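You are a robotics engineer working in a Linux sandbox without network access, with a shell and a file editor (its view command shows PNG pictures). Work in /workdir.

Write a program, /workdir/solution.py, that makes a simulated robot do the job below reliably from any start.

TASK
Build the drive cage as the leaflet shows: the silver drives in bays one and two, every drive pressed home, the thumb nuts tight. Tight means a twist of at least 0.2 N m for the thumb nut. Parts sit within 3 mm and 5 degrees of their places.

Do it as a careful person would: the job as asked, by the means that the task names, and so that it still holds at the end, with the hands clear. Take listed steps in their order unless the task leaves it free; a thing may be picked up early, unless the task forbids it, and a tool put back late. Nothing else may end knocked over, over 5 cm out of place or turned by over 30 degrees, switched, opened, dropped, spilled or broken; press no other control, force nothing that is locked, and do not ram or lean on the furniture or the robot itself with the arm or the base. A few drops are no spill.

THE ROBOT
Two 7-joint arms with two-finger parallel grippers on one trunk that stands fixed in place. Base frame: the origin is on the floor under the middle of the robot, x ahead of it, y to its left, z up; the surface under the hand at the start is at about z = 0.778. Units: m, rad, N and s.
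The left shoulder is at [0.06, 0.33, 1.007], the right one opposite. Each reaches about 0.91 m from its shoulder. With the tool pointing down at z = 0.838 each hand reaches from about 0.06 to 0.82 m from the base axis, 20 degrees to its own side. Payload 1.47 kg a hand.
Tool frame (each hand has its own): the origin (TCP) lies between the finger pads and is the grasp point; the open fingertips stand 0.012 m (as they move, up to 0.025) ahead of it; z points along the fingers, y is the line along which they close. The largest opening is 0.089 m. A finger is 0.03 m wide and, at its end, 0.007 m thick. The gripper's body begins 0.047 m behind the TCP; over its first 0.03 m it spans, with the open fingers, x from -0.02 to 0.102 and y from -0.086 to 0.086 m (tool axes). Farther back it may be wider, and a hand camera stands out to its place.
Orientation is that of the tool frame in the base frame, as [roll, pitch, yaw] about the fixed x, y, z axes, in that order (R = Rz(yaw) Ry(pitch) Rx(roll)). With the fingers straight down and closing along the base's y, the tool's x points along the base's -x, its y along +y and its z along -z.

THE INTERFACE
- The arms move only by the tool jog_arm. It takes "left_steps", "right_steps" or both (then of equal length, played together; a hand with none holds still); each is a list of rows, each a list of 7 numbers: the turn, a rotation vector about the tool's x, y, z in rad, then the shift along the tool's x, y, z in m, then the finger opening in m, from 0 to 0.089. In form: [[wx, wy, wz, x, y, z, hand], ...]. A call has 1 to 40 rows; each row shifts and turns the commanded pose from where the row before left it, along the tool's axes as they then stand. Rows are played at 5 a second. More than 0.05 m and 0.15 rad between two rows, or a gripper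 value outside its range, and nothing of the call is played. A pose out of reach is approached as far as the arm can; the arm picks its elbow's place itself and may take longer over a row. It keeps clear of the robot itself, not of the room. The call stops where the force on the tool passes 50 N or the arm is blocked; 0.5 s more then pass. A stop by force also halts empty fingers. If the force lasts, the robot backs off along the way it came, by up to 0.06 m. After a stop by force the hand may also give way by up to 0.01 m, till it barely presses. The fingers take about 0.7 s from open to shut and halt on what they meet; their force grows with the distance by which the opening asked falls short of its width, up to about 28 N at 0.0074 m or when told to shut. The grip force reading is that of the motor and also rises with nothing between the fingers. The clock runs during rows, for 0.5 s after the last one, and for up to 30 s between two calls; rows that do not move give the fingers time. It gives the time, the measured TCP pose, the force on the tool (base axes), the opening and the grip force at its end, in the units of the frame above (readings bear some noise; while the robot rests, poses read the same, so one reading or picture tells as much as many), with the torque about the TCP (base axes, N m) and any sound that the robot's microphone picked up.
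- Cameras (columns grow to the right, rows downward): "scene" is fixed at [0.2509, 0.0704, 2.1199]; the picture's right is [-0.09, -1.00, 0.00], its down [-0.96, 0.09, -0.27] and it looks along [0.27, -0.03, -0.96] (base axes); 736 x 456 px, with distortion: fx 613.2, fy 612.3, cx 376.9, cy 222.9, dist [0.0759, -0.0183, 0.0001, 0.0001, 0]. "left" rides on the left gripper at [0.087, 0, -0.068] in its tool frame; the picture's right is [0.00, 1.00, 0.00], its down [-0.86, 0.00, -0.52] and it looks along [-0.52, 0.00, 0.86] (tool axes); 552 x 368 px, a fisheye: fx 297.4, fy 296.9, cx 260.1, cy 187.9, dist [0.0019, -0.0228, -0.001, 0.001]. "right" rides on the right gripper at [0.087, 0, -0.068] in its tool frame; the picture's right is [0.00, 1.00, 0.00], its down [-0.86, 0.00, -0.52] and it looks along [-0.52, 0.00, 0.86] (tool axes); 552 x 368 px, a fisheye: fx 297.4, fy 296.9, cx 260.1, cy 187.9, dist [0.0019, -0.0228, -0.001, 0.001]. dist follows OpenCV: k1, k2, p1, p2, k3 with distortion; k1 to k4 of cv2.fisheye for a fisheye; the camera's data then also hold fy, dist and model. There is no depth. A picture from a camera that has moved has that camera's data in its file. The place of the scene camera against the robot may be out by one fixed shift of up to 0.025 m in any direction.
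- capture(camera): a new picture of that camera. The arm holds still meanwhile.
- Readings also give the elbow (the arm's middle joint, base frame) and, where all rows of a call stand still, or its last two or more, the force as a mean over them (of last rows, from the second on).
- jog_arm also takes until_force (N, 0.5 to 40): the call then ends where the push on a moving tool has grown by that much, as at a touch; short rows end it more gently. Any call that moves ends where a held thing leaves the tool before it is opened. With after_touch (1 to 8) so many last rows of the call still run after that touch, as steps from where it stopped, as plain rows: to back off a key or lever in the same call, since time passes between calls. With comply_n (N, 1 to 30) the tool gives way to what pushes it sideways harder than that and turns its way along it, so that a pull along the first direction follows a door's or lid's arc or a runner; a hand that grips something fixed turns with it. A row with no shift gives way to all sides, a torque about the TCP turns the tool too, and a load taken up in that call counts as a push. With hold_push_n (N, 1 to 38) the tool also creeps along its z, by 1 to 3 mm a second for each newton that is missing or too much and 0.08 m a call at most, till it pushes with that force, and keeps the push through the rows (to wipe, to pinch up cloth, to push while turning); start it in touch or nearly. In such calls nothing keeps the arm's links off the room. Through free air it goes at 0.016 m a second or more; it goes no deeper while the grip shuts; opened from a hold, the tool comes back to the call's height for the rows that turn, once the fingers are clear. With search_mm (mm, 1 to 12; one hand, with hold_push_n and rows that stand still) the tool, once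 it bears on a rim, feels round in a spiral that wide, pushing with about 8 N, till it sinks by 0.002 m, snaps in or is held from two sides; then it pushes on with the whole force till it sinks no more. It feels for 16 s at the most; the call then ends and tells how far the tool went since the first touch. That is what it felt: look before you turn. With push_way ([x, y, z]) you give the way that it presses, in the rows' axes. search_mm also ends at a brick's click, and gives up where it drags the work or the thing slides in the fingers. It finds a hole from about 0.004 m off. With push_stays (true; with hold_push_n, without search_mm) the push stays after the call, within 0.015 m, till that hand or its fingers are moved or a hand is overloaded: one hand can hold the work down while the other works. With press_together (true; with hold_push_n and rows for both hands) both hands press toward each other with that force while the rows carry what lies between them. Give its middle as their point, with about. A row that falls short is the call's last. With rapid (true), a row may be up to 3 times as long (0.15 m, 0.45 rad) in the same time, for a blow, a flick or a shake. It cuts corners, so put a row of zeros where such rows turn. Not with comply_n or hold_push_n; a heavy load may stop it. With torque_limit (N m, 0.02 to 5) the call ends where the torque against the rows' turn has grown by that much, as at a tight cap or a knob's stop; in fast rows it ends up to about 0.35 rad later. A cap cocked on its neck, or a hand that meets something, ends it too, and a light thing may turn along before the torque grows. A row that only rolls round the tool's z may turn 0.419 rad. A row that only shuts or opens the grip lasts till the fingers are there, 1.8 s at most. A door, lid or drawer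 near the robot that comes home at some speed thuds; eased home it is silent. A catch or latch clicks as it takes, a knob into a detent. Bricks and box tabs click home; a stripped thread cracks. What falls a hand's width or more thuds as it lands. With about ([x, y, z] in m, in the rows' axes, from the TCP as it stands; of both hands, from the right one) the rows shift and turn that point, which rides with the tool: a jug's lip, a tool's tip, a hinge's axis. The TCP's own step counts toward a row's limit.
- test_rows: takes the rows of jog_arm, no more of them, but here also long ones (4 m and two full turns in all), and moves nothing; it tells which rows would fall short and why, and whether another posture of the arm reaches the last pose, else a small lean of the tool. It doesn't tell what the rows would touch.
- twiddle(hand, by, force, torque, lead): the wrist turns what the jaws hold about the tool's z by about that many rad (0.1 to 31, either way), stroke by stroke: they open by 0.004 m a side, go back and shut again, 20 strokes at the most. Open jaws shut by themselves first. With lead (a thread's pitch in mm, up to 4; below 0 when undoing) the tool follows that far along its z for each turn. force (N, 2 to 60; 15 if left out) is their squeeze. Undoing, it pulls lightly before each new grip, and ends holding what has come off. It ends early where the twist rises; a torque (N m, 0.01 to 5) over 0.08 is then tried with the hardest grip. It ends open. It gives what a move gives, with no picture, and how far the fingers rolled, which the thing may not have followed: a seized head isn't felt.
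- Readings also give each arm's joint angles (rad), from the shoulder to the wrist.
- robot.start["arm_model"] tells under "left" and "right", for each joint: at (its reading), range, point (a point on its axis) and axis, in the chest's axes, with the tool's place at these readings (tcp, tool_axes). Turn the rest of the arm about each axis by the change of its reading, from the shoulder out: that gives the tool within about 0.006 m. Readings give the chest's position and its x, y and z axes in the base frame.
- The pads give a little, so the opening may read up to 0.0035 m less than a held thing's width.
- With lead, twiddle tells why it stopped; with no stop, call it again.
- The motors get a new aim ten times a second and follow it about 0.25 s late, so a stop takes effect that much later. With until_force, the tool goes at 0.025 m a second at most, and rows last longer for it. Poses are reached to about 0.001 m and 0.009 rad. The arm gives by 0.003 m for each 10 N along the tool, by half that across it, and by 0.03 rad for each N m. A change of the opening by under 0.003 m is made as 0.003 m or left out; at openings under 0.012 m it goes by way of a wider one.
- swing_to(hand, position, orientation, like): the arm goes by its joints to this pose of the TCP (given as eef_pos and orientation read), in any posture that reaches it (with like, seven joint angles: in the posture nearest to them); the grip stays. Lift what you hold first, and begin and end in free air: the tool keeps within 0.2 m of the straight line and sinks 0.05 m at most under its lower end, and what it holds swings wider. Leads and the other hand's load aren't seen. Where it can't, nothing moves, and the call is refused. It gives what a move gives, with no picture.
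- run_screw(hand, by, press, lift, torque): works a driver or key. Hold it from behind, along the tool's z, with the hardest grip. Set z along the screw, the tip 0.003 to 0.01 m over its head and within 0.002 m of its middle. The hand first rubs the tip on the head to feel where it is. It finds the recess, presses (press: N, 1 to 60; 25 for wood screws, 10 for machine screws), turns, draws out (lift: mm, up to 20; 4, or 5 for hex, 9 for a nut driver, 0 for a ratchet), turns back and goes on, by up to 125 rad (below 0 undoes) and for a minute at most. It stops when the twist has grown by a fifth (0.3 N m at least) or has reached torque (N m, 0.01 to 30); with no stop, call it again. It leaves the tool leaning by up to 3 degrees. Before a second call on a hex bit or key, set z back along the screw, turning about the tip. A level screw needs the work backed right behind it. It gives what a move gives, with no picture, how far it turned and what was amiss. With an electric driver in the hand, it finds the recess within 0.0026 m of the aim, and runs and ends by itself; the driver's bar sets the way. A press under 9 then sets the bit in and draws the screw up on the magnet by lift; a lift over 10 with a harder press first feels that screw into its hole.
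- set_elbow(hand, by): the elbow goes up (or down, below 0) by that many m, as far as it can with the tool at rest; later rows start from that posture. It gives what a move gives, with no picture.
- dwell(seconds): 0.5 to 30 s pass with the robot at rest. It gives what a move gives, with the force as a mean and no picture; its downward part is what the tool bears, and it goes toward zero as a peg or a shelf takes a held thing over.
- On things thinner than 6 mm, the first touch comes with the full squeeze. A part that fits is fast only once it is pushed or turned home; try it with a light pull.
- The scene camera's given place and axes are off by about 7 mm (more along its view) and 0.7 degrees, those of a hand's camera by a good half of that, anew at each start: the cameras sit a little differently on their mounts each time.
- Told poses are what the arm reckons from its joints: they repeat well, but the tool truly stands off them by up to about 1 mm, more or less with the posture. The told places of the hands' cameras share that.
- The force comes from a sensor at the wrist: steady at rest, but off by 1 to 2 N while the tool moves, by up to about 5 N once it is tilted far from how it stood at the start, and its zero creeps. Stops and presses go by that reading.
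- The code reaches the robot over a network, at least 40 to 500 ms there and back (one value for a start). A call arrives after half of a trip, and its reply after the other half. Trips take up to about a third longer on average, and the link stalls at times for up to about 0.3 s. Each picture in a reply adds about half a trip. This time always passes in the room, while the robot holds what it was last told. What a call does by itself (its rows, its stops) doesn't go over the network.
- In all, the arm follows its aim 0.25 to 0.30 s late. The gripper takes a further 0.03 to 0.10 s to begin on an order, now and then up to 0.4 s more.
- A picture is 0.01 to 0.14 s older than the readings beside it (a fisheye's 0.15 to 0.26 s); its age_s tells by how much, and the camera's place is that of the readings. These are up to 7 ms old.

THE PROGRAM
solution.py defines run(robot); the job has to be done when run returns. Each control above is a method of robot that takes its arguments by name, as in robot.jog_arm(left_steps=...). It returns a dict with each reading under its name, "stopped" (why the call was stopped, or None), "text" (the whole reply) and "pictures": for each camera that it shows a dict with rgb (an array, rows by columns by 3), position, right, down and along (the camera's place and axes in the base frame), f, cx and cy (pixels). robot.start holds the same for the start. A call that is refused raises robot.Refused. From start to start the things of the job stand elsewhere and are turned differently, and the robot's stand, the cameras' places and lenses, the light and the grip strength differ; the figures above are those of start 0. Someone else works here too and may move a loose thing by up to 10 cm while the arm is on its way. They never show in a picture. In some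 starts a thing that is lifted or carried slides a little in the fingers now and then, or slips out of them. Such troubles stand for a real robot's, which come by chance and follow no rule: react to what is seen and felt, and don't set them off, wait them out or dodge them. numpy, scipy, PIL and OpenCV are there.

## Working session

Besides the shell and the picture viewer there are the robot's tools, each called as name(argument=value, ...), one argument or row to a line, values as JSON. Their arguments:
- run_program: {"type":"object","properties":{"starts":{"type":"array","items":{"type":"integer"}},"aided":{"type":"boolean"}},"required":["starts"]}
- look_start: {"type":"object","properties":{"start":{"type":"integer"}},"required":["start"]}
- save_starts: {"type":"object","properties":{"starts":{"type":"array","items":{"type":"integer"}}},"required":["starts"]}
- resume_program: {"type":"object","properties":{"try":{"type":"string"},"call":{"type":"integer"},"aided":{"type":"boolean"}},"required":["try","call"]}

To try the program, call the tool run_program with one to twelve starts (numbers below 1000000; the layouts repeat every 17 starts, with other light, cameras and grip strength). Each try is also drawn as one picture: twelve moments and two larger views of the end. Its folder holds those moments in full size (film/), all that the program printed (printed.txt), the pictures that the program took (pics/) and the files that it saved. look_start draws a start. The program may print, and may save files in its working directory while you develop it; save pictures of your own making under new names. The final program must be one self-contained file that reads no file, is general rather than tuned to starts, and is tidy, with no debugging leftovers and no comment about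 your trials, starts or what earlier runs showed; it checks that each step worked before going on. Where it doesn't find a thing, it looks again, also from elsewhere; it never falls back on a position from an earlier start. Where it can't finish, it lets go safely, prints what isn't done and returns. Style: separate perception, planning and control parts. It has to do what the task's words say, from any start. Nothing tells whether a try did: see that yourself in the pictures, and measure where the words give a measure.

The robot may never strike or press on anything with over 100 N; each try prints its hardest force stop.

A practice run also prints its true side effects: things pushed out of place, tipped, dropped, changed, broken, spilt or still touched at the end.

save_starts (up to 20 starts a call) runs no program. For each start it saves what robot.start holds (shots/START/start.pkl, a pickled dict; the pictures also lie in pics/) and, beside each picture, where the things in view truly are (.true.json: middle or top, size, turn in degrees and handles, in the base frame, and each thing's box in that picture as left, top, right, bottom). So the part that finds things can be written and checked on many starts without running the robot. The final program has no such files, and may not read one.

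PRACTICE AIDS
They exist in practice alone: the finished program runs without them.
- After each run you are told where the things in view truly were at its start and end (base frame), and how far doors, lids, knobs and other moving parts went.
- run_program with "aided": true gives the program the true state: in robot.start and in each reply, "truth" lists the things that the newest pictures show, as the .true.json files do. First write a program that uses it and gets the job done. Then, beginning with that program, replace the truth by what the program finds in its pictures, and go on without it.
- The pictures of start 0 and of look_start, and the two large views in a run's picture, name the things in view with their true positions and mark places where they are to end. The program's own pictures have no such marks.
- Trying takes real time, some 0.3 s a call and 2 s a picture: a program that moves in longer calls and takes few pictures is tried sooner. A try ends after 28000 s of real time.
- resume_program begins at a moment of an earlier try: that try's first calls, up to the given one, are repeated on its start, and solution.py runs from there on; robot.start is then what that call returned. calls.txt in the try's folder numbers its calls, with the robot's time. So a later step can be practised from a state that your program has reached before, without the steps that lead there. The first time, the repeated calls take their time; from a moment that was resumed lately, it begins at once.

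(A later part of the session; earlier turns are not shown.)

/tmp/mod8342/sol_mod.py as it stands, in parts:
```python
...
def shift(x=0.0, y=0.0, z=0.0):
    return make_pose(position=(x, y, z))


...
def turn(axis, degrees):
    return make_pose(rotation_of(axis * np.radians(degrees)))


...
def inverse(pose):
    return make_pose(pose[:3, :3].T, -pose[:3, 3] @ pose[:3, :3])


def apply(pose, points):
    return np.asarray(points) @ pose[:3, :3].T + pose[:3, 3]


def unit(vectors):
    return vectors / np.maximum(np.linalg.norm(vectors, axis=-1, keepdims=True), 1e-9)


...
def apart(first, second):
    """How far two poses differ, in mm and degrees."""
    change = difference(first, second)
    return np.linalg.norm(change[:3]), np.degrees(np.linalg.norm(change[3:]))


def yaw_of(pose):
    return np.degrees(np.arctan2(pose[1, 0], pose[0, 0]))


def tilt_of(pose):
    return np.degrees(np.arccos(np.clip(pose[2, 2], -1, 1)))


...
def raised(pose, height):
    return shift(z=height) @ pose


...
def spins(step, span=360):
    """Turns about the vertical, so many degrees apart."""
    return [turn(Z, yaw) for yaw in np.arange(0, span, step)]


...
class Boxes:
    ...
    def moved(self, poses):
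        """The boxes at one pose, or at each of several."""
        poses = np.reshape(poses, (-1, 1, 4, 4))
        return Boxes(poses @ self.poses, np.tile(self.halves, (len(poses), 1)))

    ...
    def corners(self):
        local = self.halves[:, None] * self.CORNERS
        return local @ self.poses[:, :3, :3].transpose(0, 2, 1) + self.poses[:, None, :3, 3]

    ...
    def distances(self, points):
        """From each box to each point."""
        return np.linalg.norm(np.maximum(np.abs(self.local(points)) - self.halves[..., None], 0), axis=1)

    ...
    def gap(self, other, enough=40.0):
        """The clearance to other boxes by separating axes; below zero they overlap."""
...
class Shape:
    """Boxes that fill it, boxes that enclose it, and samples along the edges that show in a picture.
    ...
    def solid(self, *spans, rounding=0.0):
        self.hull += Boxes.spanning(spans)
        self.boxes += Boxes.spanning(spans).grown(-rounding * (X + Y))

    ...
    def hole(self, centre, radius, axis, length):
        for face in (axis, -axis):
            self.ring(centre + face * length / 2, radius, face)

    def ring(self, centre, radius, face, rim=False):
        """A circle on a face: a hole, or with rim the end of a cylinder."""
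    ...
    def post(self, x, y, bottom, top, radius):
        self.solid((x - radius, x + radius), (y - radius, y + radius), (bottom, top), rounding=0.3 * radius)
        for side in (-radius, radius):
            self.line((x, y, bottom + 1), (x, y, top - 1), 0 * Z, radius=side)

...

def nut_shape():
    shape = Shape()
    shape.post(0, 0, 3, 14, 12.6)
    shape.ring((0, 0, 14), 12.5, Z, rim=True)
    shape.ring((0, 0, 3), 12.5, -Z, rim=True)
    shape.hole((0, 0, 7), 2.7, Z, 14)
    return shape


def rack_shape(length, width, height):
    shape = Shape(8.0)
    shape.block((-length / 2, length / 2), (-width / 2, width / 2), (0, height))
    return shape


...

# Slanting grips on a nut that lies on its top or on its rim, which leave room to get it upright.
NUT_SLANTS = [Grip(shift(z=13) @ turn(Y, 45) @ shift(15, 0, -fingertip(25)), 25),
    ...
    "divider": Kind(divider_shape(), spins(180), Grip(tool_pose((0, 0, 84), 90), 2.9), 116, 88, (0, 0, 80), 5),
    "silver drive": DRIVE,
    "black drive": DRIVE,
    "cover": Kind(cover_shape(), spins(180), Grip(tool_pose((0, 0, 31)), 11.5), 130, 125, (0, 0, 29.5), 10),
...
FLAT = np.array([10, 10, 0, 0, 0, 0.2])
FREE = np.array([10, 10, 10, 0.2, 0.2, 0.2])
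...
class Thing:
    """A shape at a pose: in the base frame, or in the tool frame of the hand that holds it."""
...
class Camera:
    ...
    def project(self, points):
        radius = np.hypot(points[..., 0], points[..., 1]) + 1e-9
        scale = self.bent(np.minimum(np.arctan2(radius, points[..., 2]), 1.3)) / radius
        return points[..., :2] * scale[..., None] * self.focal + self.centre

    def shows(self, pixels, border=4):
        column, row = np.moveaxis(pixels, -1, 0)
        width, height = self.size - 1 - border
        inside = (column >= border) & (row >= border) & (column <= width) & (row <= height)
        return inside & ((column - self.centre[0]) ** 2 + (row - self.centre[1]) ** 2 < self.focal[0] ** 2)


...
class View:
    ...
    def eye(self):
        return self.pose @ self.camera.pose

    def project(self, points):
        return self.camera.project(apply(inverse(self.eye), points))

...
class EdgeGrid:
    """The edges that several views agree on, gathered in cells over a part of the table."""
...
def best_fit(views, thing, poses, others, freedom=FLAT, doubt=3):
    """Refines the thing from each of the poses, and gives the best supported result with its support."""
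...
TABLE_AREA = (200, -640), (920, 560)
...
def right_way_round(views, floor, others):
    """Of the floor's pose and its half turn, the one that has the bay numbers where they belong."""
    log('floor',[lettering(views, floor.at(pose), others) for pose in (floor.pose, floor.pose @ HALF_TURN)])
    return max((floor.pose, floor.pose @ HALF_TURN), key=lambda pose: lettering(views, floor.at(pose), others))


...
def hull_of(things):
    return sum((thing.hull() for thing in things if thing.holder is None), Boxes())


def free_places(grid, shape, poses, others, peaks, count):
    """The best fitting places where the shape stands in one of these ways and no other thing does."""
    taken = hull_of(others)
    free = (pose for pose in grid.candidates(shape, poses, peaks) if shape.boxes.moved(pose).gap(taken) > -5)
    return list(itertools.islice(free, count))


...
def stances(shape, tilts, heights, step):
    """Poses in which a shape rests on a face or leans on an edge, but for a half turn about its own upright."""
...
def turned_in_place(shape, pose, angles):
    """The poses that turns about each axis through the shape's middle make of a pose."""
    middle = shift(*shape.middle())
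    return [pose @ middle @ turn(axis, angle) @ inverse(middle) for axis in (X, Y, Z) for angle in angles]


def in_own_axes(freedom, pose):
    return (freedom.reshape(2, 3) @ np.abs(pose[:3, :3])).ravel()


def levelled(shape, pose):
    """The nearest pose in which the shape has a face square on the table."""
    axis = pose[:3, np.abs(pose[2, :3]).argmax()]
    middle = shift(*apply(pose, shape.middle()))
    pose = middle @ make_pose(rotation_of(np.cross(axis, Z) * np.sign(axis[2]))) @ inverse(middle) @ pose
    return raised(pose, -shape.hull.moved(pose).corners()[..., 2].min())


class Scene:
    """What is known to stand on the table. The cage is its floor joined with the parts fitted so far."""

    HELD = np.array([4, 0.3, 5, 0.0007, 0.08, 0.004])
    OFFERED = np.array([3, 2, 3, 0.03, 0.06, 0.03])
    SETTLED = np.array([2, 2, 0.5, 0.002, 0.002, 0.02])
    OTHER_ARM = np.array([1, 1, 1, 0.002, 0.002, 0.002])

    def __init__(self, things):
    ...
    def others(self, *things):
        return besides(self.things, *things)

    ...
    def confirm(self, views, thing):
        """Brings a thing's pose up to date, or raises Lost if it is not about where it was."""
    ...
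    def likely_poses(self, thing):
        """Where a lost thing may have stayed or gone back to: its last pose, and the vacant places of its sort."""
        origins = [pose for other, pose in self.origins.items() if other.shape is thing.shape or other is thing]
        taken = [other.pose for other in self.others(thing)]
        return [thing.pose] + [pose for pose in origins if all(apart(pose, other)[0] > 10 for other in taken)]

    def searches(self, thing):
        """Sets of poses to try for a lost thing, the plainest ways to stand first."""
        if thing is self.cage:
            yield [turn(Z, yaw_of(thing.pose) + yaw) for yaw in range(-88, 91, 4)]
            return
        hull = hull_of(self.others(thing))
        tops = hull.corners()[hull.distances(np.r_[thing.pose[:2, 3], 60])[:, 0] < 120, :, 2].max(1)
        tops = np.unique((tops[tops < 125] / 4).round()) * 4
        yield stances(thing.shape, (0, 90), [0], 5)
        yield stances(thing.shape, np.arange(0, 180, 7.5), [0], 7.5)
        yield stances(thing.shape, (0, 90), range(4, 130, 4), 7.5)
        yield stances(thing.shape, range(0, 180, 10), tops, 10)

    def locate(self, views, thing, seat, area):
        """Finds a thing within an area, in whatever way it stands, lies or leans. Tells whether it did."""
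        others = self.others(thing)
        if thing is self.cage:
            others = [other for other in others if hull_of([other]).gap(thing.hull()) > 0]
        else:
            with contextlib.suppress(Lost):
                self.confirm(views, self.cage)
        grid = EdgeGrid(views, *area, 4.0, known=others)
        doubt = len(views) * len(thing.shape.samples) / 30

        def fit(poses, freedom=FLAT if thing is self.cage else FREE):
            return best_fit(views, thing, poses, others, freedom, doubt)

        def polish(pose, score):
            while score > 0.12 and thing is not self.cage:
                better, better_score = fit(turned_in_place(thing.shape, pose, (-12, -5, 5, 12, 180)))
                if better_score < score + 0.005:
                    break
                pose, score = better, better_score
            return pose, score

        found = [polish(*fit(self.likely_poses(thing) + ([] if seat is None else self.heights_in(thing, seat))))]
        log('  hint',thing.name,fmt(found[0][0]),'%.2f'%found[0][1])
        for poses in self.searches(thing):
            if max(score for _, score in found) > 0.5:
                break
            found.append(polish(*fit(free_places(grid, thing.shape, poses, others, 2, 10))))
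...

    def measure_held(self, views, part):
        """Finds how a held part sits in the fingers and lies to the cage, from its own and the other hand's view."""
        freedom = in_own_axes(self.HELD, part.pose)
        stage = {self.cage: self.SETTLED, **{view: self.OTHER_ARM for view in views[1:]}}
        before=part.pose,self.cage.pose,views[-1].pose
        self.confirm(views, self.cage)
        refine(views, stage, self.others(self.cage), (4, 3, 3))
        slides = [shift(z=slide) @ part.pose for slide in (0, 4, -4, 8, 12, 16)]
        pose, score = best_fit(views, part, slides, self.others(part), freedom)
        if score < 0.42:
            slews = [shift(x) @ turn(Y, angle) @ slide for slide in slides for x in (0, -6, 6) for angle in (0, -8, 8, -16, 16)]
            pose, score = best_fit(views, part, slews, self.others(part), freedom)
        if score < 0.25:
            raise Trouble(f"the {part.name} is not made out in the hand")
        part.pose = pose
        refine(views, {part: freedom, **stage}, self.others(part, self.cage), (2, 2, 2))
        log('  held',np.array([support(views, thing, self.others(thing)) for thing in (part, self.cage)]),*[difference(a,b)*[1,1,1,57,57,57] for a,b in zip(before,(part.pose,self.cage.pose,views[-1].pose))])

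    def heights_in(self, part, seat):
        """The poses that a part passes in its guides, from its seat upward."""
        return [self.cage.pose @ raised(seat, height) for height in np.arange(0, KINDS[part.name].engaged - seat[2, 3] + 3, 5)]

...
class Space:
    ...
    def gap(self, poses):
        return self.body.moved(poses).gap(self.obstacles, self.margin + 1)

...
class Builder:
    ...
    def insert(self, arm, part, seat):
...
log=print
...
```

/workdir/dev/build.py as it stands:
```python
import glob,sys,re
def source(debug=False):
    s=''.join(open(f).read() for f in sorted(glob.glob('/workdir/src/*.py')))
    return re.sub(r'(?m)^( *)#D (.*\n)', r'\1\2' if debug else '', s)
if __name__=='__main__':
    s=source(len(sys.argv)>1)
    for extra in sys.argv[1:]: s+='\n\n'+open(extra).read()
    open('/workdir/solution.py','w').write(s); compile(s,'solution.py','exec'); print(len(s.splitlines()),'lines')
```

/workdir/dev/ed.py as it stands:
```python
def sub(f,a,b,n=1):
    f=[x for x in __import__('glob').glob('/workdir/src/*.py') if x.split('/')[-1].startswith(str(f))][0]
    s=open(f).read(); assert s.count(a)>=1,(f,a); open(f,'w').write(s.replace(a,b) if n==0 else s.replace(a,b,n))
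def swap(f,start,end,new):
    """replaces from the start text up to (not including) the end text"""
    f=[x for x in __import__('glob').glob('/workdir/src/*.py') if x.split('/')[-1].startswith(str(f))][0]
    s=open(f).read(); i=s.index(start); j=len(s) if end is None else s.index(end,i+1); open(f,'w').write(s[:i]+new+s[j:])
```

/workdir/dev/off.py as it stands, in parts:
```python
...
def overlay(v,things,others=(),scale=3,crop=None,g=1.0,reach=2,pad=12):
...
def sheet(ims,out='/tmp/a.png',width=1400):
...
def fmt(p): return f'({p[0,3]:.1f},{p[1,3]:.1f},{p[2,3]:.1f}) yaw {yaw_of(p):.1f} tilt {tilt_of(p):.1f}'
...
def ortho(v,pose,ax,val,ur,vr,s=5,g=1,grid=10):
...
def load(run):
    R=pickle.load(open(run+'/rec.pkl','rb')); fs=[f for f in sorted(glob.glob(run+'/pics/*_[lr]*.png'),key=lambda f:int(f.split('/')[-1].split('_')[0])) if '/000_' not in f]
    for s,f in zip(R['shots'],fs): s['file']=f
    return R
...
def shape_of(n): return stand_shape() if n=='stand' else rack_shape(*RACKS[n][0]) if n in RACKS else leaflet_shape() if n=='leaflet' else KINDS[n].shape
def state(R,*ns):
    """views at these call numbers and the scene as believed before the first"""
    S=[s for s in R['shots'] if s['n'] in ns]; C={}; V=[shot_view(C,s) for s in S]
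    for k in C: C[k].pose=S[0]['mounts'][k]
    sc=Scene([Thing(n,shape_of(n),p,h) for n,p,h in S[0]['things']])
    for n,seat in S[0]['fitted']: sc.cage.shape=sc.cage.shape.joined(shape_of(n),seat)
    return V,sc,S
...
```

```bash
cd /workdir && cat > /tmp/t.py <<'EOF'
import sys; sys.path.insert(0,'/workdir/dev')
from off import *
ims=[]
def show(run,k,nv=7):
    R=load(run); c=R['locates'][k]; V,sc,S=state(R,*c['ns']); 
    nxt=[s for s in R['shots'] if s['n']>c['ns'][-1]][0]; p=nxt['things'][c['index']][1]; m=apply(p,[0,0,8])
    print(run,c['ns'][-1],fmt(p))
    vs=sorted([v for v in V if v.camera.shows(v.project(m[None]),30)[0]],key=lambda v:np.linalg.norm(v.eye[:3,3]-m))[:nv]
    for v in vs:
        u=v.project(m[None])[0]; crop=[u[0]-24,u[1]-24,u[0]+24,u[1]+24]
        ims.append(overlay(v,[Thing('nut',shape_of('nut'),p)],scale=4,crop=crop,g=1/0.75))
show('runs/039_start5',0); show('runs/039_start5',1); show('runs/039_start0',0); show('runs/039_start9',2)
R=load('runs/039_start5'); print([ (i,c['ns'][-1]) for i,c in enumerate(R['locates'])])
sheet(ims)
EOF
python3 /tmp/t.py
```

```text
runs/039_start5 109 (506.2,145.4,12.9) yaw 61.1 tilt 179.1
runs/039_start5 161 (560.1,120.1,12.9) yaw -34.3 tilt 179.2
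runs/039_start0 132 (437.1,-20.5,0.8) yaw 16.2 tilt 0.9
runs/039_start9 221 (412.8,177.2,150.0) yaw -174.7 tilt 1.6
[(0, 109), (1, 161), (2, 209), (3, 255), (4, 306), (5, 351), (6, 405), (7, 458), (8, 546), (9, 592), (10, 656), (11, 714), (12, 772), (13, 819), (14, 877), (15, 940), (16, 1006), (17, 1097), (18, 1162), (19, 1220), (20, 1265), (21, 1319), (22, 1367), (23, 1432), (24, 1485)]
```

View /tmp/a.png

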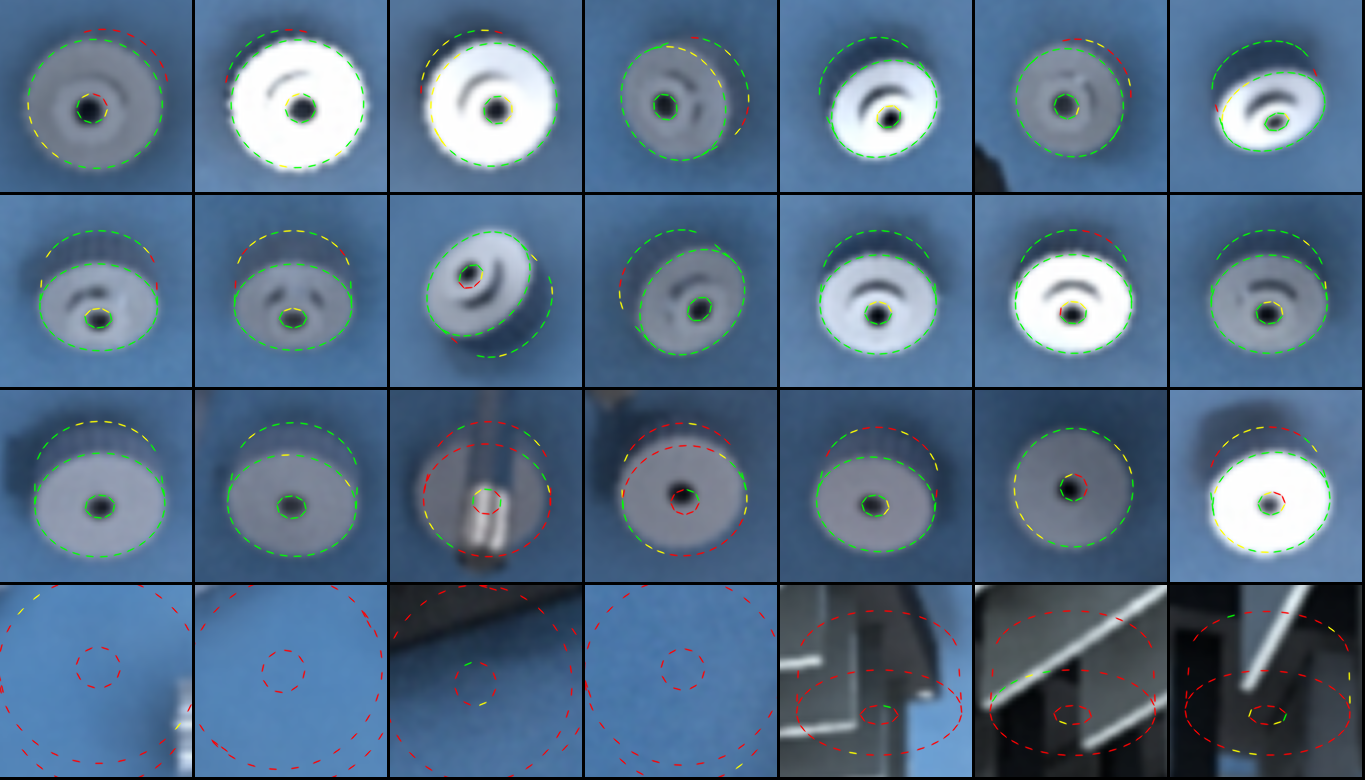

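View /workdir/runs/039_start0/film/11_2567s.png

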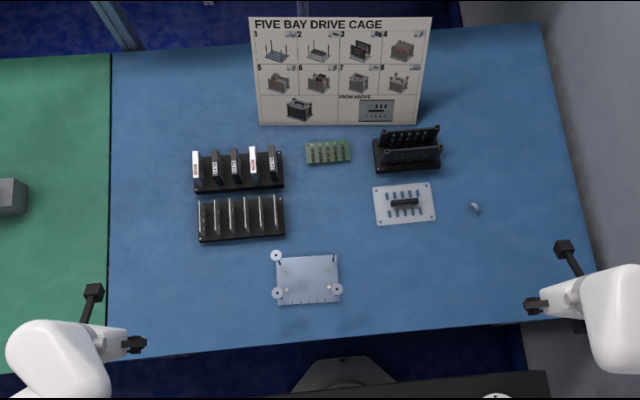

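```bash
cd /workdir && cat > /tmp/t.py <<'EOF'
import sys; sys.path.insert(0,'/workdir/dev')
from off import *
import sol_mod as M
def nut(k0=3,k1=14,R=12.5,rc=5,rh=2.7):
    shape = Shape(3.0)
    shape.post(0, 0, k0, k1, R)
    shape.ring((0, 0, k1), R, Z, rim=True); shape.ring((0, 0, k0), R, -Z, rim=True)
    shape.ring((0,0,0),rc,-Z,rim=True); shape.ring((0,0,k0),rc,-Z)
    shape.solid((-rc,rc),(-rc,rc),(0,k0),rounding=0.3*rc)
    shape.ring((0,0,k1),rh,Z); shape.ring((0,0,0),rh,-Z)
    return shape
R=load('runs/039_start5'); ims=[]; D=[]
for k in (1,2,3,18,9,12,13):
    c=R['locates'][k]; V,sc,S=state(R,*c['ns']); nxt=[s for s in R['shots'] if s['n']>c['ns'][-1]][0]; p=nxt['things'][c['index']][1]; D.append((V,p,sc.others(sc.things[c['index']])))
    m=apply(p,[0,0,8])
    if k in (9,12,13):
      vs=sorted([v for v in V if v.camera.shows(v.project(m[None]),30)[0]],key=lambda v:np.linalg.norm(v.eye[:3,3]-m))[:7]
      for v in vs:
        u=v.project(m[None])[0]; crop=[u[0]-24,u[1]-24,u[0]+24,u[1]+24]
        ims.append(overlay(v,[Thing('nut',nut(),p)],scale=4,crop=crop,g=1/0.75))
sheet(ims)
def sc_(**a):
    s=nut(**a); out=[]
    for V,p,o in D:
        l=levelled(s,p); out.append(best_fit(V,Thing('nut',s,l),[l],o,in_own_axes(FLAT,l) if abs(p[2,2])>0.9 else FREE)[1])
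    return np.array(out)
for key,vals in dict(k0=(2,3,3.5,4,4.5,5),R=(12,12.25,12.5,12.75,13),rc=(4,4.5,5,5.5,6,6.5),k1=(13,13.5,14,14.5),rh=(2.2,2.5,2.7,3)).items():
    for v in vals: r=sc_(**{key:v}); print(key,v,r,r.mean().round(3))
EOF
python3 /tmp/t.py
```

```text
k0 2 [0.45 0.45 0.47 0.41 0.48 0.41 0.41] 0.44
k0 3 [0.53 0.53 0.55 0.49 0.52 0.47 0.45] 0.505
k0 3.5 [0.57 0.56 0.59 0.53 0.53 0.5  0.47] 0.535
k0 4 [0.59 0.58 0.61 0.56 0.53 0.51 0.47] 0.551
k0 4.5 [0.6  0.58 0.61 0.57 0.53 0.5  0.46] 0.55
k0 5 [0.59 0.57 0.6  0.57 0.51 0.47 0.44] 0.535
R 12 [0.47 0.46 0.47 0.44 0.53 0.47 0.45] 0.471
R 12.25 [0.51 0.5  0.52 0.47 0.53 0.47 0.45] 0.494
R 12.5 [0.53 0.53 0.55 0.49 0.52 0.47 0.45] 0.505
R 12.75 [0.54 0.54 0.55 0.5  0.5  0.45 0.45] 0.503
R 13 [0.53 0.52 0.54 0.49 0.48 0.44 0.44] 0.491
rc 4 [0.55 0.55 0.56 0.51 0.52 0.47 0.46] 0.517
rc 4.5 [0.53 0.52 0.54 0.48 0.52 0.46 0.45] 0.501
rc 5 [0.53 0.53 0.55 0.49 0.52 0.47 0.45] 0.505
rc 5.5 [0.53 0.53 0.54 0.49 0.52 0.47 0.45] 0.504
rc 6 [0.55 0.55 0.56 0.51 0.52 0.47 0.46] 0.516
rc 6.5 [0.55 0.55 0.55 0.52 0.52 0.47 0.46] 0.516
k1 13 [0.61 0.59 0.62 0.56 0.53 0.47 0.45] 0.548
k1 13.5 [0.58 0.57 0.59 0.53 0.53 0.48 0.46] 0.534
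k1 14 [0.53 0.53 0.55 0.49 0.52 0.47 0.45] 0.505
k1 14.5 [0.49 0.49 0.5  0.45 0.5  0.43 0.43] 0.469
rh 2.2 [0.54 0.53 0.55 0.49 0.52 0.47 0.45] 0.508
rh 2.5 [0.54 0.54 0.56 0.5  0.52 0.47 0.45] 0.51
rh 2.7 [0.53 0.53 0.55 0.49 0.52 0.47 0.45] 0.505
rh 3 [0.52 0.51 0.53 0.48 0.52 0.46 0.45] 0.496
```

View /tmp/a.png

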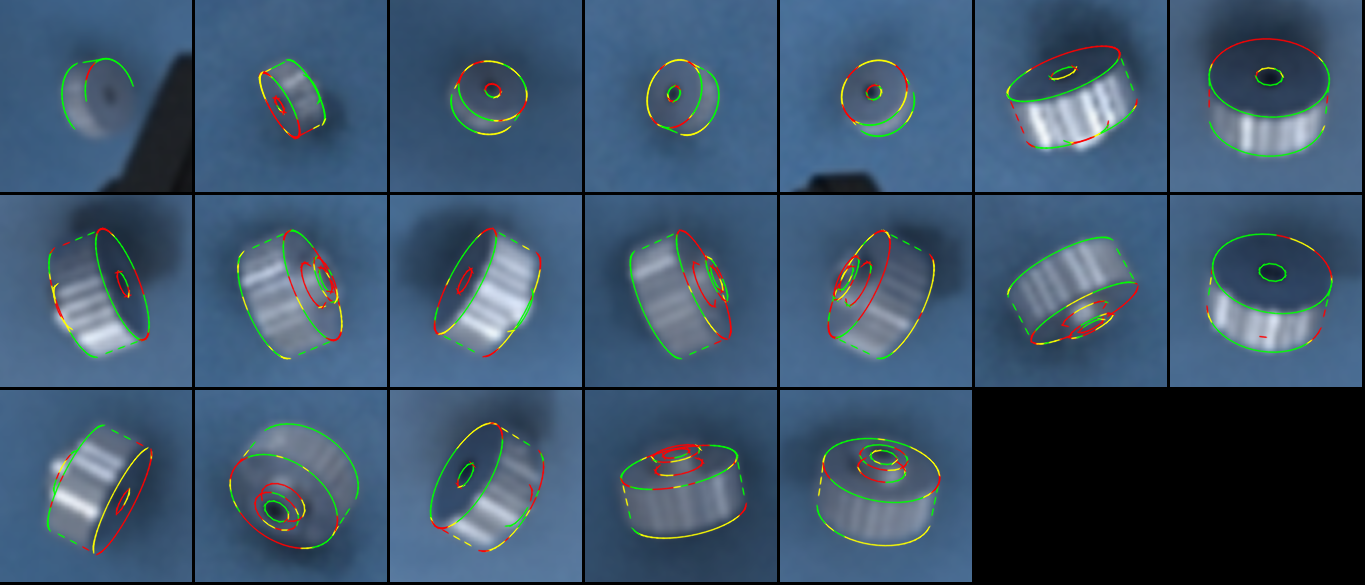

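```bash
cd /workdir && grep -E "LOCATE|  hint|  search" runs/039_start0/log.txt | sed -n 9,34p | cut -c1-110; python3 - <<'EOF'
import cv2,numpy as np
ims=[cv2.resize(cv2.imread(f'/workdir/shots/{n}/pics/000_scene.png'),None,fx=0.3,fy=0.3,interpolation=cv2.INTER_AREA) for n in range(17)]
ims.append(ims[0]*0)
cv2.imwrite('/tmp/a.png',np.vstack([np.hstack(ims[i:i+6]) for i in (0,6,12)]))
EOF
```

```text
[340 885s]   hint nut (432.0,-57.5,3.3) yaw 3.8 tilt 5.6 0.03
[340 885s]   search 216 (457.6,-270.1,-0.4) yaw 148.4 tilt 1.2 0.49
[340 885s]   search 2256 (458.1,-270.4,0.1) yaw 99.4 tilt 1.0 0.48
[340 885s]   search 4608 (457.7,-270.2,-0.0) yaw 96.0 tilt 1.7 0.48
[340 885s]   search 0 (410.8,-309.2,126.0) yaw -149.8 tilt 125.4 0.00
[436 1112s] LOCATE nut (599.7,-341.0,40.5) yaw 59.0 tilt 89.9 11
[436 1112s]   hint nut (437.7,-58.2,8.8) yaw 4.0 tilt 11.9 0.05
[436 1112s]   search 216 (567.9,-349.3,14.2) yaw 146.2 tilt 173.2 0.20
[436 1112s]   search 2256 (570.4,-348.2,20.9) yaw 45.0 tilt 166.4 0.24
[436 1112s]   search 4608 (566.8,-349.4,19.1) yaw 111.0 tilt 168.9 0.25
[436 1112s]   search 2520 (566.4,-348.9,3.6) yaw 103.3 tilt 16.4 0.24
[478 1255s] LOCATE nut (599.7,-341.0,40.5) yaw 59.0 tilt 89.9 21
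[478 1255s]   hint nut (439.1,-52.9,6.9) yaw 4.7 tilt 18.9 0.06
[478 1255s]   search 216 (567.8,-349.2,14.5) yaw 145.2 tilt 175.5 0.21
[478 1255s]   search 2256 (655.7,-210.4,10.0) yaw 89.3 tilt 63.2 0.18
[478 1255s]   search 4608 (567.5,-348.0,19.1) yaw 101.5 tilt 176.8 0.24
[478 1255s]   search 2520 (651.8,-257.0,14.0) yaw 10.1 tilt 71.8 0.15
[526 1384s] LOCATE nut (599.7,-341.0,40.5) yaw 59.0 tilt 89.9 16
[526 1384s]   hint nut (599.0,-341.1,38.1) yaw -25.9 tilt 90.7 0.06
[526 1384s]   search 216 (676.2,-218.2,16.6) yaw 81.0 tilt 96.3 0.20
[526 1384s]   search 2256 (446.6,-633.0,18.5) yaw 12.2 tilt 136.7 0.21
[526 1384s]   search 4608 (677.4,-210.5,19.0) yaw -7.2 tilt 97.5 0.21
[526 1384s]   search 2520 (434.9,-609.6,32.3) yaw -176.2 tilt 125.8 0.38
[555 1494s] LOCATE nut (434.9,-609.6,32.3) yaw -176.2 tilt 125.8 4
[555 1494s]   hint nut (440.9,-593.4,29.1) yaw 3.7 tilt 55.2 0.19
[555 1494s]   search 216 (463.3,-635.9,15.5) yaw 5.0 tilt 96.2 0.21
```

View /tmp/a.png

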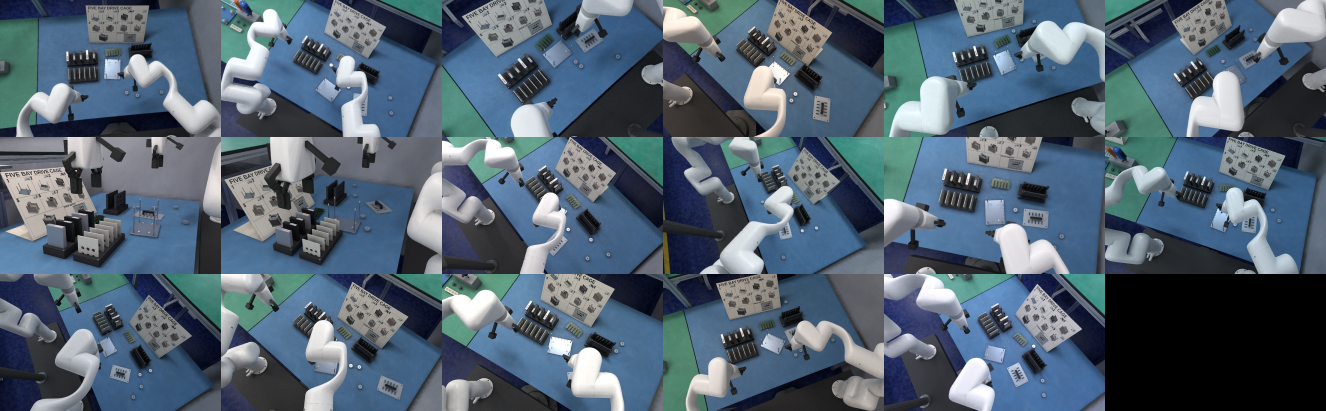

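```bash
cd /workdir && cat > /tmp/t.py <<'EOF'
import sys; sys.path.insert(0,'/workdir/dev')
from off import *
ims=[]
def show(run,n,m,nv=14):
    R=load(run); c=[c for c in R['locates'] if c['ns'][-1]==n][0]; V,sc,S=state(R,*c['ns']); m=np.array(m,float)
    vs=[v for v in V if v.camera.shows(v.project(m[None]),30)[0]][:nv]
    for v in vs:
        o=ortho(v,shift(*m),'z',0,(-34,34),(-34,34),s=2.8,grid=20); ims.append(o)
show('runs/039_start0',478,(567,-349,12))
R=load('runs/039_start9'); print([c['ns'][-1] for c in R['locates']])
show('runs/039_start9',855 if 0 else [c['ns'][-1] for c in R['locates'] if c['ns'][-1]>808][0],(330,-385,12),7)
sheet(ims)
EOF
python3 /tmp/t.py
```

```text
[105, 165, 221, 271, 333, 410, 489, 534, 582, 642, 704, 748, 791, 844, 899, 945, 980, 1018, 1069, 1108, 1136]
```

View /tmp/a.png

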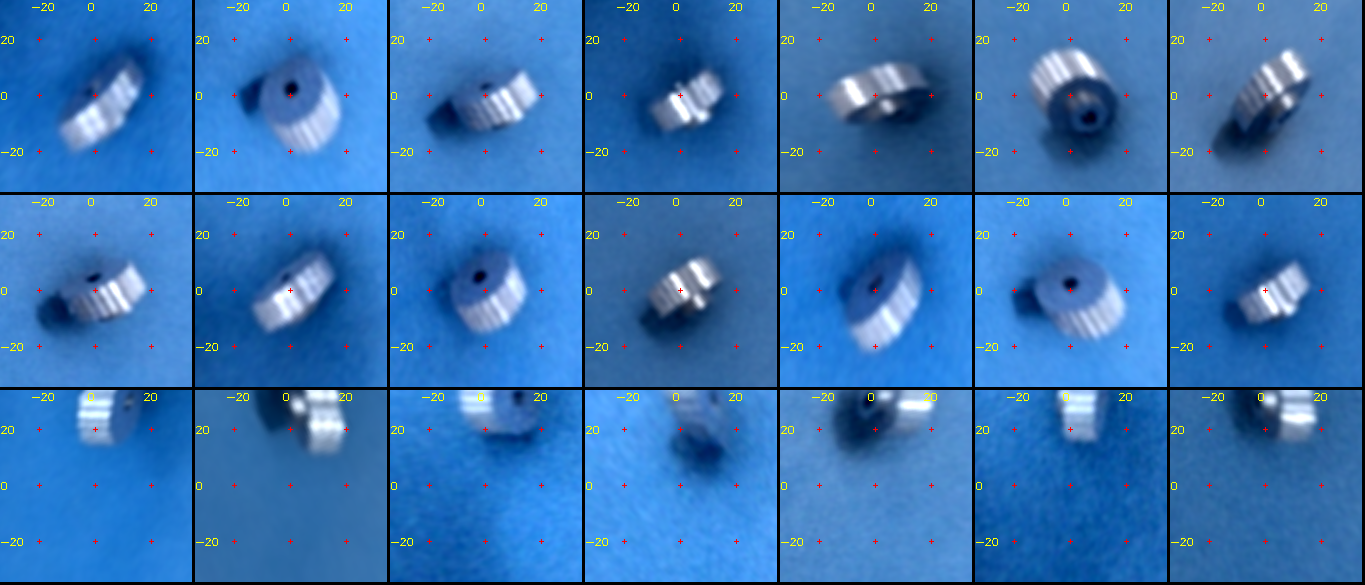

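```bash
cd /workdir && cat > /tmp/e2.py <<'EOF'
import sys; sys.path.insert(0,'/workdir/dev')
from ed import *
swap(10,"def nut_shape():","def rack_shape",'''def nut_shape():
    shape = Shape()
    shape.post(0, 0, 4, 14, 12.6)
    shape.solid((-5.5, 5.5), (-5.5, 5.5), (0, 4), rounding=1.5)
    shape.ring((0, 0, 14), 12.6, Z, rim=True)
    shape.ring((0, 0, 4), 12.6, -Z, rim=True)
    shape.ring((0, 0, 0), 5.5, -Z, rim=True)
    shape.hole((0, 0, 7), 2.6, Z, 14)
    return shape


''')
swap(30,"def levelled(shape, pose):","class Scene:",'''def levelled(shape, pose):
    """The nearest pose in which the shape has a face square on the table."""
    axis = pose[:3, np.abs(pose[2, :3]).argmax()]
    middle = shift(*apply(pose, shape.middle()))
    tipping = turn(unit(np.cross(axis, Z) * np.sign(axis[2])), np.degrees(np.arccos(min(abs(axis[2]), 1))))
    pose = middle @ tipping @ inverse(middle) @ pose
    return raised(pose, -shape.hull.moved(pose).corners()[..., 2].min())


''')
swap(30,"    def searches(self, thing):","    def measure_held",'''    def searches(self, thing):
        """Sets of poses to try for a lost thing, the plainest ways to stand first."""
        if thing is self.cage:
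            yield [turn(Z, yaw_of(thing.pose) + yaw) for yaw in range(-88, 91, 4)]
            return
        hull = hull_of(self.others(thing))
        tops = hull.corners()[hull.distances(np.r_[thing.pose[:2, 3], 60])[:, 0] < 120, :, 2].max(1)
        tops = np.unique((tops[tops < 125] / 4).round()) * 4
        if thing.name == "nut":
            yield NUT_STANCES
            yield [raised(pose, top) for pose in NUT_STANCES for top in tops]
        yield stances(thing.shape, (0, 90), [0], 5)
        yield stances(thing.shape, np.arange(0, 180, 7.5), [0], 7.5)
        yield stances(thing.shape, (0, 90), range(4, 130, 4), 7.5)
        yield stances(thing.shape, range(0, 180, 10), tops, 10)

    def locate(self, views, thing, seat, area):
        """Moves a thing to where it fits best within an area, however it stands, lies or leans. Tells how well."""
        others, small = self.others(thing), thing.name == "nut"
        if thing is self.cage:
            others = [other for other in others if hull_of([other]).gap(thing.hull()) > 0]
        else:
            with contextlib.suppress(Lost):
                self.confirm(views, self.cage)
        grid, taken = EdgeGrid(views, *area, 2.5 if small else 4.0, known=others), hull_of(others)
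        doubt = len(views) * len(thing.shape.samples) / 30

        def fit(poses, freedom=FLAT if thing is self.cage else FREE):
            pose, score = best_fit(views, thing, poses, others, freedom, doubt)
            hull = thing.shape.hull.moved(pose)
            return pose, score if min(hull.corners()[..., 2].min(), hull.gap(taken)) < 6 else 0.0

        def polish(pose, score):
            while score > 0.12 and thing is not self.cage:
                better, better_score = fit(turned_in_place(thing.shape, pose, (-12, -5, 5, 12, 180)))
                if better_score < score + 0.005:
                    break
                pose, score = better, better_score
            return pose, score

        found = [polish(*fit(self.likely_poses(thing) + ([] if seat is None else self.heights_in(thing, seat))))]
        #D log('  hint',thing.name,fmt(found[0][0]),'%.2f'%found[0][1])
        for poses in self.searches(thing):
            if max(score for _, score in found) > 0.5:
                break
            found.append(polish(*fit(free_places(grid, thing.shape, poses, others, 2, 25 if small else 10))))
            #D log('  search',len(poses),fmt(found[-1][0]),'%.2f'%found[-1][1])
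        pose, score = max(found, key=lambda result: result[1])
        level = levelled(thing.shape, pose)
        level, level_score = fit([level], in_own_axes(FLAT, level))
        stands_free = thing.shape.hull.moved(level).gap(taken) > 2 and apart(level, pose)[0] < 4
        thing.pose = level if level_score > score - (0.1 if stands_free else 0.03) else pose
        if thing is self.cage and not self.fitted:
            thing.pose = right_way_round(views, thing, others)
        return score

''')
sub(10,"# Slanting grips on a nut","""# A nut stands on its collar, lies on its top, or stands on its rim.
NUT_STANCES = [shift(), shift(z=14) @ turn(X, 180)] + [shift(z=12.6) @ spin @ turn(X, 90) @ shift(z=-9) for spin in spins(12)]

# Slanting grips on a nut""")
EOF
python3 /tmp/e2.py && cat > dev/loc.py <<'EOF'
"""replays recorded locates: loc.py name|all run-glob"""
import sys; sys.path.insert(0,'/workdir/dev')
from off import *
import sol_mod as M
def one(job):
    run,k=job; R=load(run); c=R['locates'][k]
    V,sc,S=state(R,*c['ns']); th=sc.things[c['index']]; first=[s for s in R['shots'] if s['things']][0]['things']
    if sys.argv[1] not in ('all',th.name) and not (sys.argv[1]=='other' and th.name!='nut'): return
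    sc.fitted=S[0]['fitted']
    sc.origins={(th if n==th.name and apart(p,th.pose)[0]<1e-9 else Thing(n,shape_of(n),p)):p for n,p,_ in first}
    m0=apply(th.pose,th.shape.middle()); area=c.get('area') or (TABLE_AREA if V[0].pose[2,3]>230 and abs(abs(V[0].pose[1,3])-320)<60 and len(V)>13 and max(abs(v.pose[1,3]) for v in V[:8])>340 and run[5:8]=='039' and 0 else (m0[:2]-200,m0[:2]+200))
    L=[]; M.log=lambda *a:L.append(a); t=time.time(); ok=sc.locate(V,th,c['hints'] if not isinstance(c['hints'],list) else None,area)
    key={'silver drive':'flash','black drive':'disk'}.get(th.name,th.name); m=apply(th.pose,th.shape.middle())
    T=[(np.array(t['centre'])*1e3-778*Z,t['yaw'],t['tilt']) for s in S for t in s['truth'] or [] if key in t['name']]; T=min(T,key=lambda t:np.linalg.norm(t[0]-m),default=None)
    return ' '.join(map(str,(run[5:].replace('start',''),c['ns'][-1],th.name,len(V),'%.2f'%ok,'|',*[a[-1] for a in L if a[0] in('  hint','  search')],m0[:2].round(),m.round(),'t%.0f'%tilt_of(th.pose),T and ((T[0]-m).round(),T[2]),'%.0fs'%(time.time()-t))))
jobs=[]
for run in sorted(sum((glob.glob('runs/'+g) for g in sys.argv[2:]),[])):
    if not os.path.exists(run+'/rec.pkl'): continue
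    for k,c in enumerate(pickle.load(open(run+'/rec.pkl','rb')).get('locates',[])):
        if not (len(c['ns'])<4 or c['ns'][0]<40 or len(c['ns'])>15 or c['ns'][-1]-c['ns'][0]>90): jobs.append((run,k))
import multiprocessing
with multiprocessing.Pool(os.cpu_count()) as P:
    for r in P.imap(one,jobs):
        if r: print(r,flush=True)
EOF
nproc; timeout 570 python3 dev/loc.py nut '039*' 2>&1 | cut -c1-150
```

```text
2
039_0 132 nut 13 0.54 | 0.00 0.54 [437. -58.] [437. -21.   7.] t0 None 4s
039_0 230 nut 14 0.57 | 0.00 0.57 [ 408. -131.] [ 390. -130.    7.] t0 None 3s
039_0 340 nut 11 0.48 | 0.00 0.48 0.00 0.48 0.48 0.48 0.00 [ 416. -306.] [ 458. -271.    7.] t0 None 28s
039_0 436 nut 11 0.37 | 0.00 0.37 0.25 0.24 0.19 0.27 0.19 [ 596. -335.] [ 570. -351.   13.] t90 None 44s
039_0 555 nut 4 0.27 | 0.00 0.20 0.00 0.22 0.27 0.23 0.00 [ 435. -604.] [ 452. -626.   13.] t126 None 24s
039_0 577 nut 8 0.25 | 0.00 0.20 0.00 0.22 0.25 0.19 0.00 [ 435. -604.] [ 420. -626.   10.] t58 None 27s
039_0 653 nut 4 0.29 | 0.00 0.29 0.00 0.22 0.26 0.00 0.00 [ 438. -603.] [ 276. -429.   13.] t90 None 22s
039_0 671 nut 8 0.25 | 0.00 0.18 0.00 0.17 0.25 0.00 0.00 [ 438. -603.] [ 429. -625.   10.] t67 None 21s
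039_0 751 nut 4 0.28 | 0.00 0.25 0.00 0.27 0.28 0.24 0.00 [ 440. -605.] [ 355. -629.   12.] t116 None 20s
039_0 763 nut 7 0.23 | 0.00 0.23 0.00 0.23 0.22 0.00 0.00 [ 440. -605.] [ 381. -628.   15.] t101 None 21s
039_0 843 nut 4 0.32 | 0.00 0.25 0.00 0.19 0.32 0.00 0.00 [ 442. -601.] [ 386. -628.   12.] t120 None 18s
039_0 887 nut 5 0.34 | 0.04 0.28 0.00 0.29 0.34 0.00 0.00 [ 619. -492.] [ 448. -612.   18.] t136 None 19s
039_3 122 nut 12 0.60 | 0.00 0.60 [ 538. -167.] [ 616. -106.    7.] t0 None 3s
039_3 210 nut 14 0.54 | 0.00 0.54 [378.  65.] [391.  57.  15.] t10 None 5s
039_3 317 nut 13 0.63 | 0.11 0.32 0.63 [392.  57.] [390.  58.  16.] t26 None 6s
039_3 376 nut 14 0.66 | 0.66 [391.  60.] [391.  59.  15.] t21 None 2s
039_3 437 nut 14 0.59 | 0.31 0.59 [391.  60.] [391.  56.  13.] t7 None 8s
039_3 560 nut 11 0.61 | 0.00 0.61 [ 423. -269.] [ 435. -253.    7.] t180 None 3s
039_3 622 nut 12 0.63 | 0.63 [ 380. -220.] [ 379. -221.    7.] t180 None 2s
039_3 676 nut 12 0.61 | 0.61 [ 379. -220.] [ 379. -222.    7.] t180 None 2s
039_3 743 nut 12 0.58 | 0.58 [ 379. -221.] [ 379. -222.    7.] t180 None 2s
039_3 845 nut 11 0.44 | 0.04 0.44 0.25 0.19 0.26 0.00 0.28 [ 529. -261.] [ 560. -251.   12.] t94 None 37s
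039_3 961 nut 7 0.26 | 0.10 0.26 0.00 0.26 0.17 0.00 0.00 [698. 507.] [891. 526.  13.] t90 None 22s
039_3 983 nut 5 0.35 | 0.00 0.25 0.00 0.24 0.35 0.00 0.00 [888. 332.] [766. 510.  14.] t45 None 21s
039_5 109 nut 11 0.64 | 0.00 0.64 [589.  96.] [506. 145.   7.] t180 None 3s
039_5 161 nut 13 0.67 | 0.67 [561. 121.] [560. 120.   7.] t180 None 2s
039_5 209 nut 13 0.65 | 0.65 [560. 120.] [560. 119.   7.] t180 None 2s
039_5 255 nut 12 0.68 | 0.68 [560. 120.] [560. 120.   7.] t180 None 2s
039_5 306 nut 13 0.68 | 0.68 [560. 120.] [560. 120.   7.] t180 None 2s
039_5 351 nut 12 0.66 | 0.66 [560. 120.] [560. 121.   7.] t180 None 2s
039_5 405 nut 13 0.67 | 0.67 [561. 120.] [560. 120.   7.] t180 None 2s
039_5 458 nut 13 0.66 | 0.66 [561. 120.] [560. 119.   7.] t180 None 2s
039_5 546 nut 12 0.55 | 0.04 0.55 [ 410. -231.] [ 430. -267.   13.] t90 None 5s
039_5 592 nut 13 0.48 | 0.12 0.48 0.48 0.48 0.48 0.48 0.37 [609. -88.] [ 430. -266.   13.] t90 None 61s
039_5 656 nut 11 0.55 | 0.55 [ 420. -302.] [ 420. -301.   13.] t90 None 2s
039_5 714 nut 11 0.53 | 0.53 [ 420. -301.] [ 420. -301.   13.] t90 None 2s
039_5 772 nut 11 0.51 | 0.51 [ 421. -299.] [ 420. -299.   13.] t90 None 2s
039_5 819 nut 10 0.48 | 0.48 0.48 0.00 0.42 0.27 0.00 0.00 [ 420. -299.] [ 424. -299.   13.] t90 None 31s
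039_5 877 nut 11 0.54 | 0.54 [ 418. -300.] [ 420. -301.   13.] t90 None 2s
039_5 940 nut 11 0.57 | 0.57 [ 421. -301.] [ 421. -300.   13.] t90 None 2s
039_5 1006 nut 11 0.69 | 0.00 0.69 [ 572. -235.] [ 571. -183.    7.] t0 None 3s
039_5 1097 nut 11 0.67 | 0.00 0.67 [ 663. -272.] [ 642. -267.    7.] t180 None 3s
039_5 1162 nut 11 0.65 | 0.65 [ 560. -301.] [ 560. -301.    7.] t180 None 2s
039_5 1220 nut 11 0.65 | 0.65 [ 561. -301.] [ 561. -301.    7.] t180 None 2s
039_5 1265 nut 10 0.63 | 0.63 [ 560. -301.] [ 560. -301.    7.] t180 None 1s
039_5 1319 nut 11 0.65 | 0.65 [ 560. -301.] [ 560. -301.    7.] t180 None 2s
039_5 1367 nut 11 0.66 | 0.66 [ 560. -300.] [ 560. -300.    7.] t180 None 2s
039_5 1432 nut 11 0.63 | 0.63 [ 560. -300.] [ 561. -301.    7.] t180 None 1s
039_5 1485 nut 11 0.66 | 0.66 [ 561. -299.] [ 561. -301.    7.] t180 None 2s
039_9 105 nut 14 0.64 | 0.02 0.64 [360. 126.] [413. 177.   7.] t0 None 4s
039_9 165 nut 12 0.23 | 0.07 0.22 0.00 0.23 0.23 0.00 0.00 [413. 177.] [373. 154.   7.] t0 None 43s
039_9 333 nut 10 0.52 | 0.14 0.52 [267. 321.] [377. 153.  13.] t90 None 3s
039_9 410 nut 13 0.50 | 0.50 [279. 159.] [280. 161.  13.] t90 None 3s
039_9 489 nut 11 0.44 | 0.23 0.44 0.22 0.44 0.24 0.00 0.00 [ 575. -268.] [ 574. -264.   13.] t90 None 57s
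039_9 534 nut 8 0.40 | 0.24 0.35 0.40 0.33 0.22 0.34 0.00 [762. -98.] [ 621. -148.   55.] t86 (array([  76., -150.,  -48.]), 0) 43s
039_9 582 nut 9 0.43 | 0.34 0.32 0.43 0.33 0.32 0.31 0.31 [774.  29.] [771. 199.  30.] t76 None 35s
039_9 642 nut 9 0.37 | 0.23 0.19 0.00 0.21 0.15 0.37 0.37 [766. 213.] [786.  26.  13.] t90 None 31s
039_9 704 nut 7 0.51 | 0.25 0.51 [ 698. -297.] [ 615. -250.   13.] t90 None 2s
039_9 748 nut 13 0.27 | 0.22 0.27 0.23 0.23 0.23 0.00 0.00 [ 516. -116.] [ 561. -270.   13.] t90 None 52s
039_9 791 nut 9 0.41 | 0.29 0.41 0.40 0.37 0.36 0.30 0.30 [709.  83.] [812. -95.  15.] t99 None 36s
039_9 844 nut 8 0.41 | 0.28 0.41 0.00 0.25 0.25 0.00 0.00 [ 334. -385.] [ 335. -355.   13.] t90 (array([279., 105.,  -1.]), 90) 22s
039_9 980 nut 10 0.35 | 0.00 0.33 0.27 0.32 0.35 0.00 0.00 [602. 417.] [413. 604.  10.] t147 None 36s
039_9 1018 nut 8 0.27 | 0.10 0.23 0.00 0.25 0.25 0.27 0.00 [414. 605.] [595. 419.  40.] t166 (array([  19., -669.,  -28.]), 90) 24s
039_9 1069 nut 9 0.52 | 0.00 0.24 0.00 0.28 0.29 0.00 0.52 [595. 419.] [784. 278.  90.] t154 None 35s
039_9 1136 nut 7 0.51 | 0.11 0.51 [775. 279.] [762. 189.  13.] t90 (array([-148., -439.,   -1.]), 90) 2s
```

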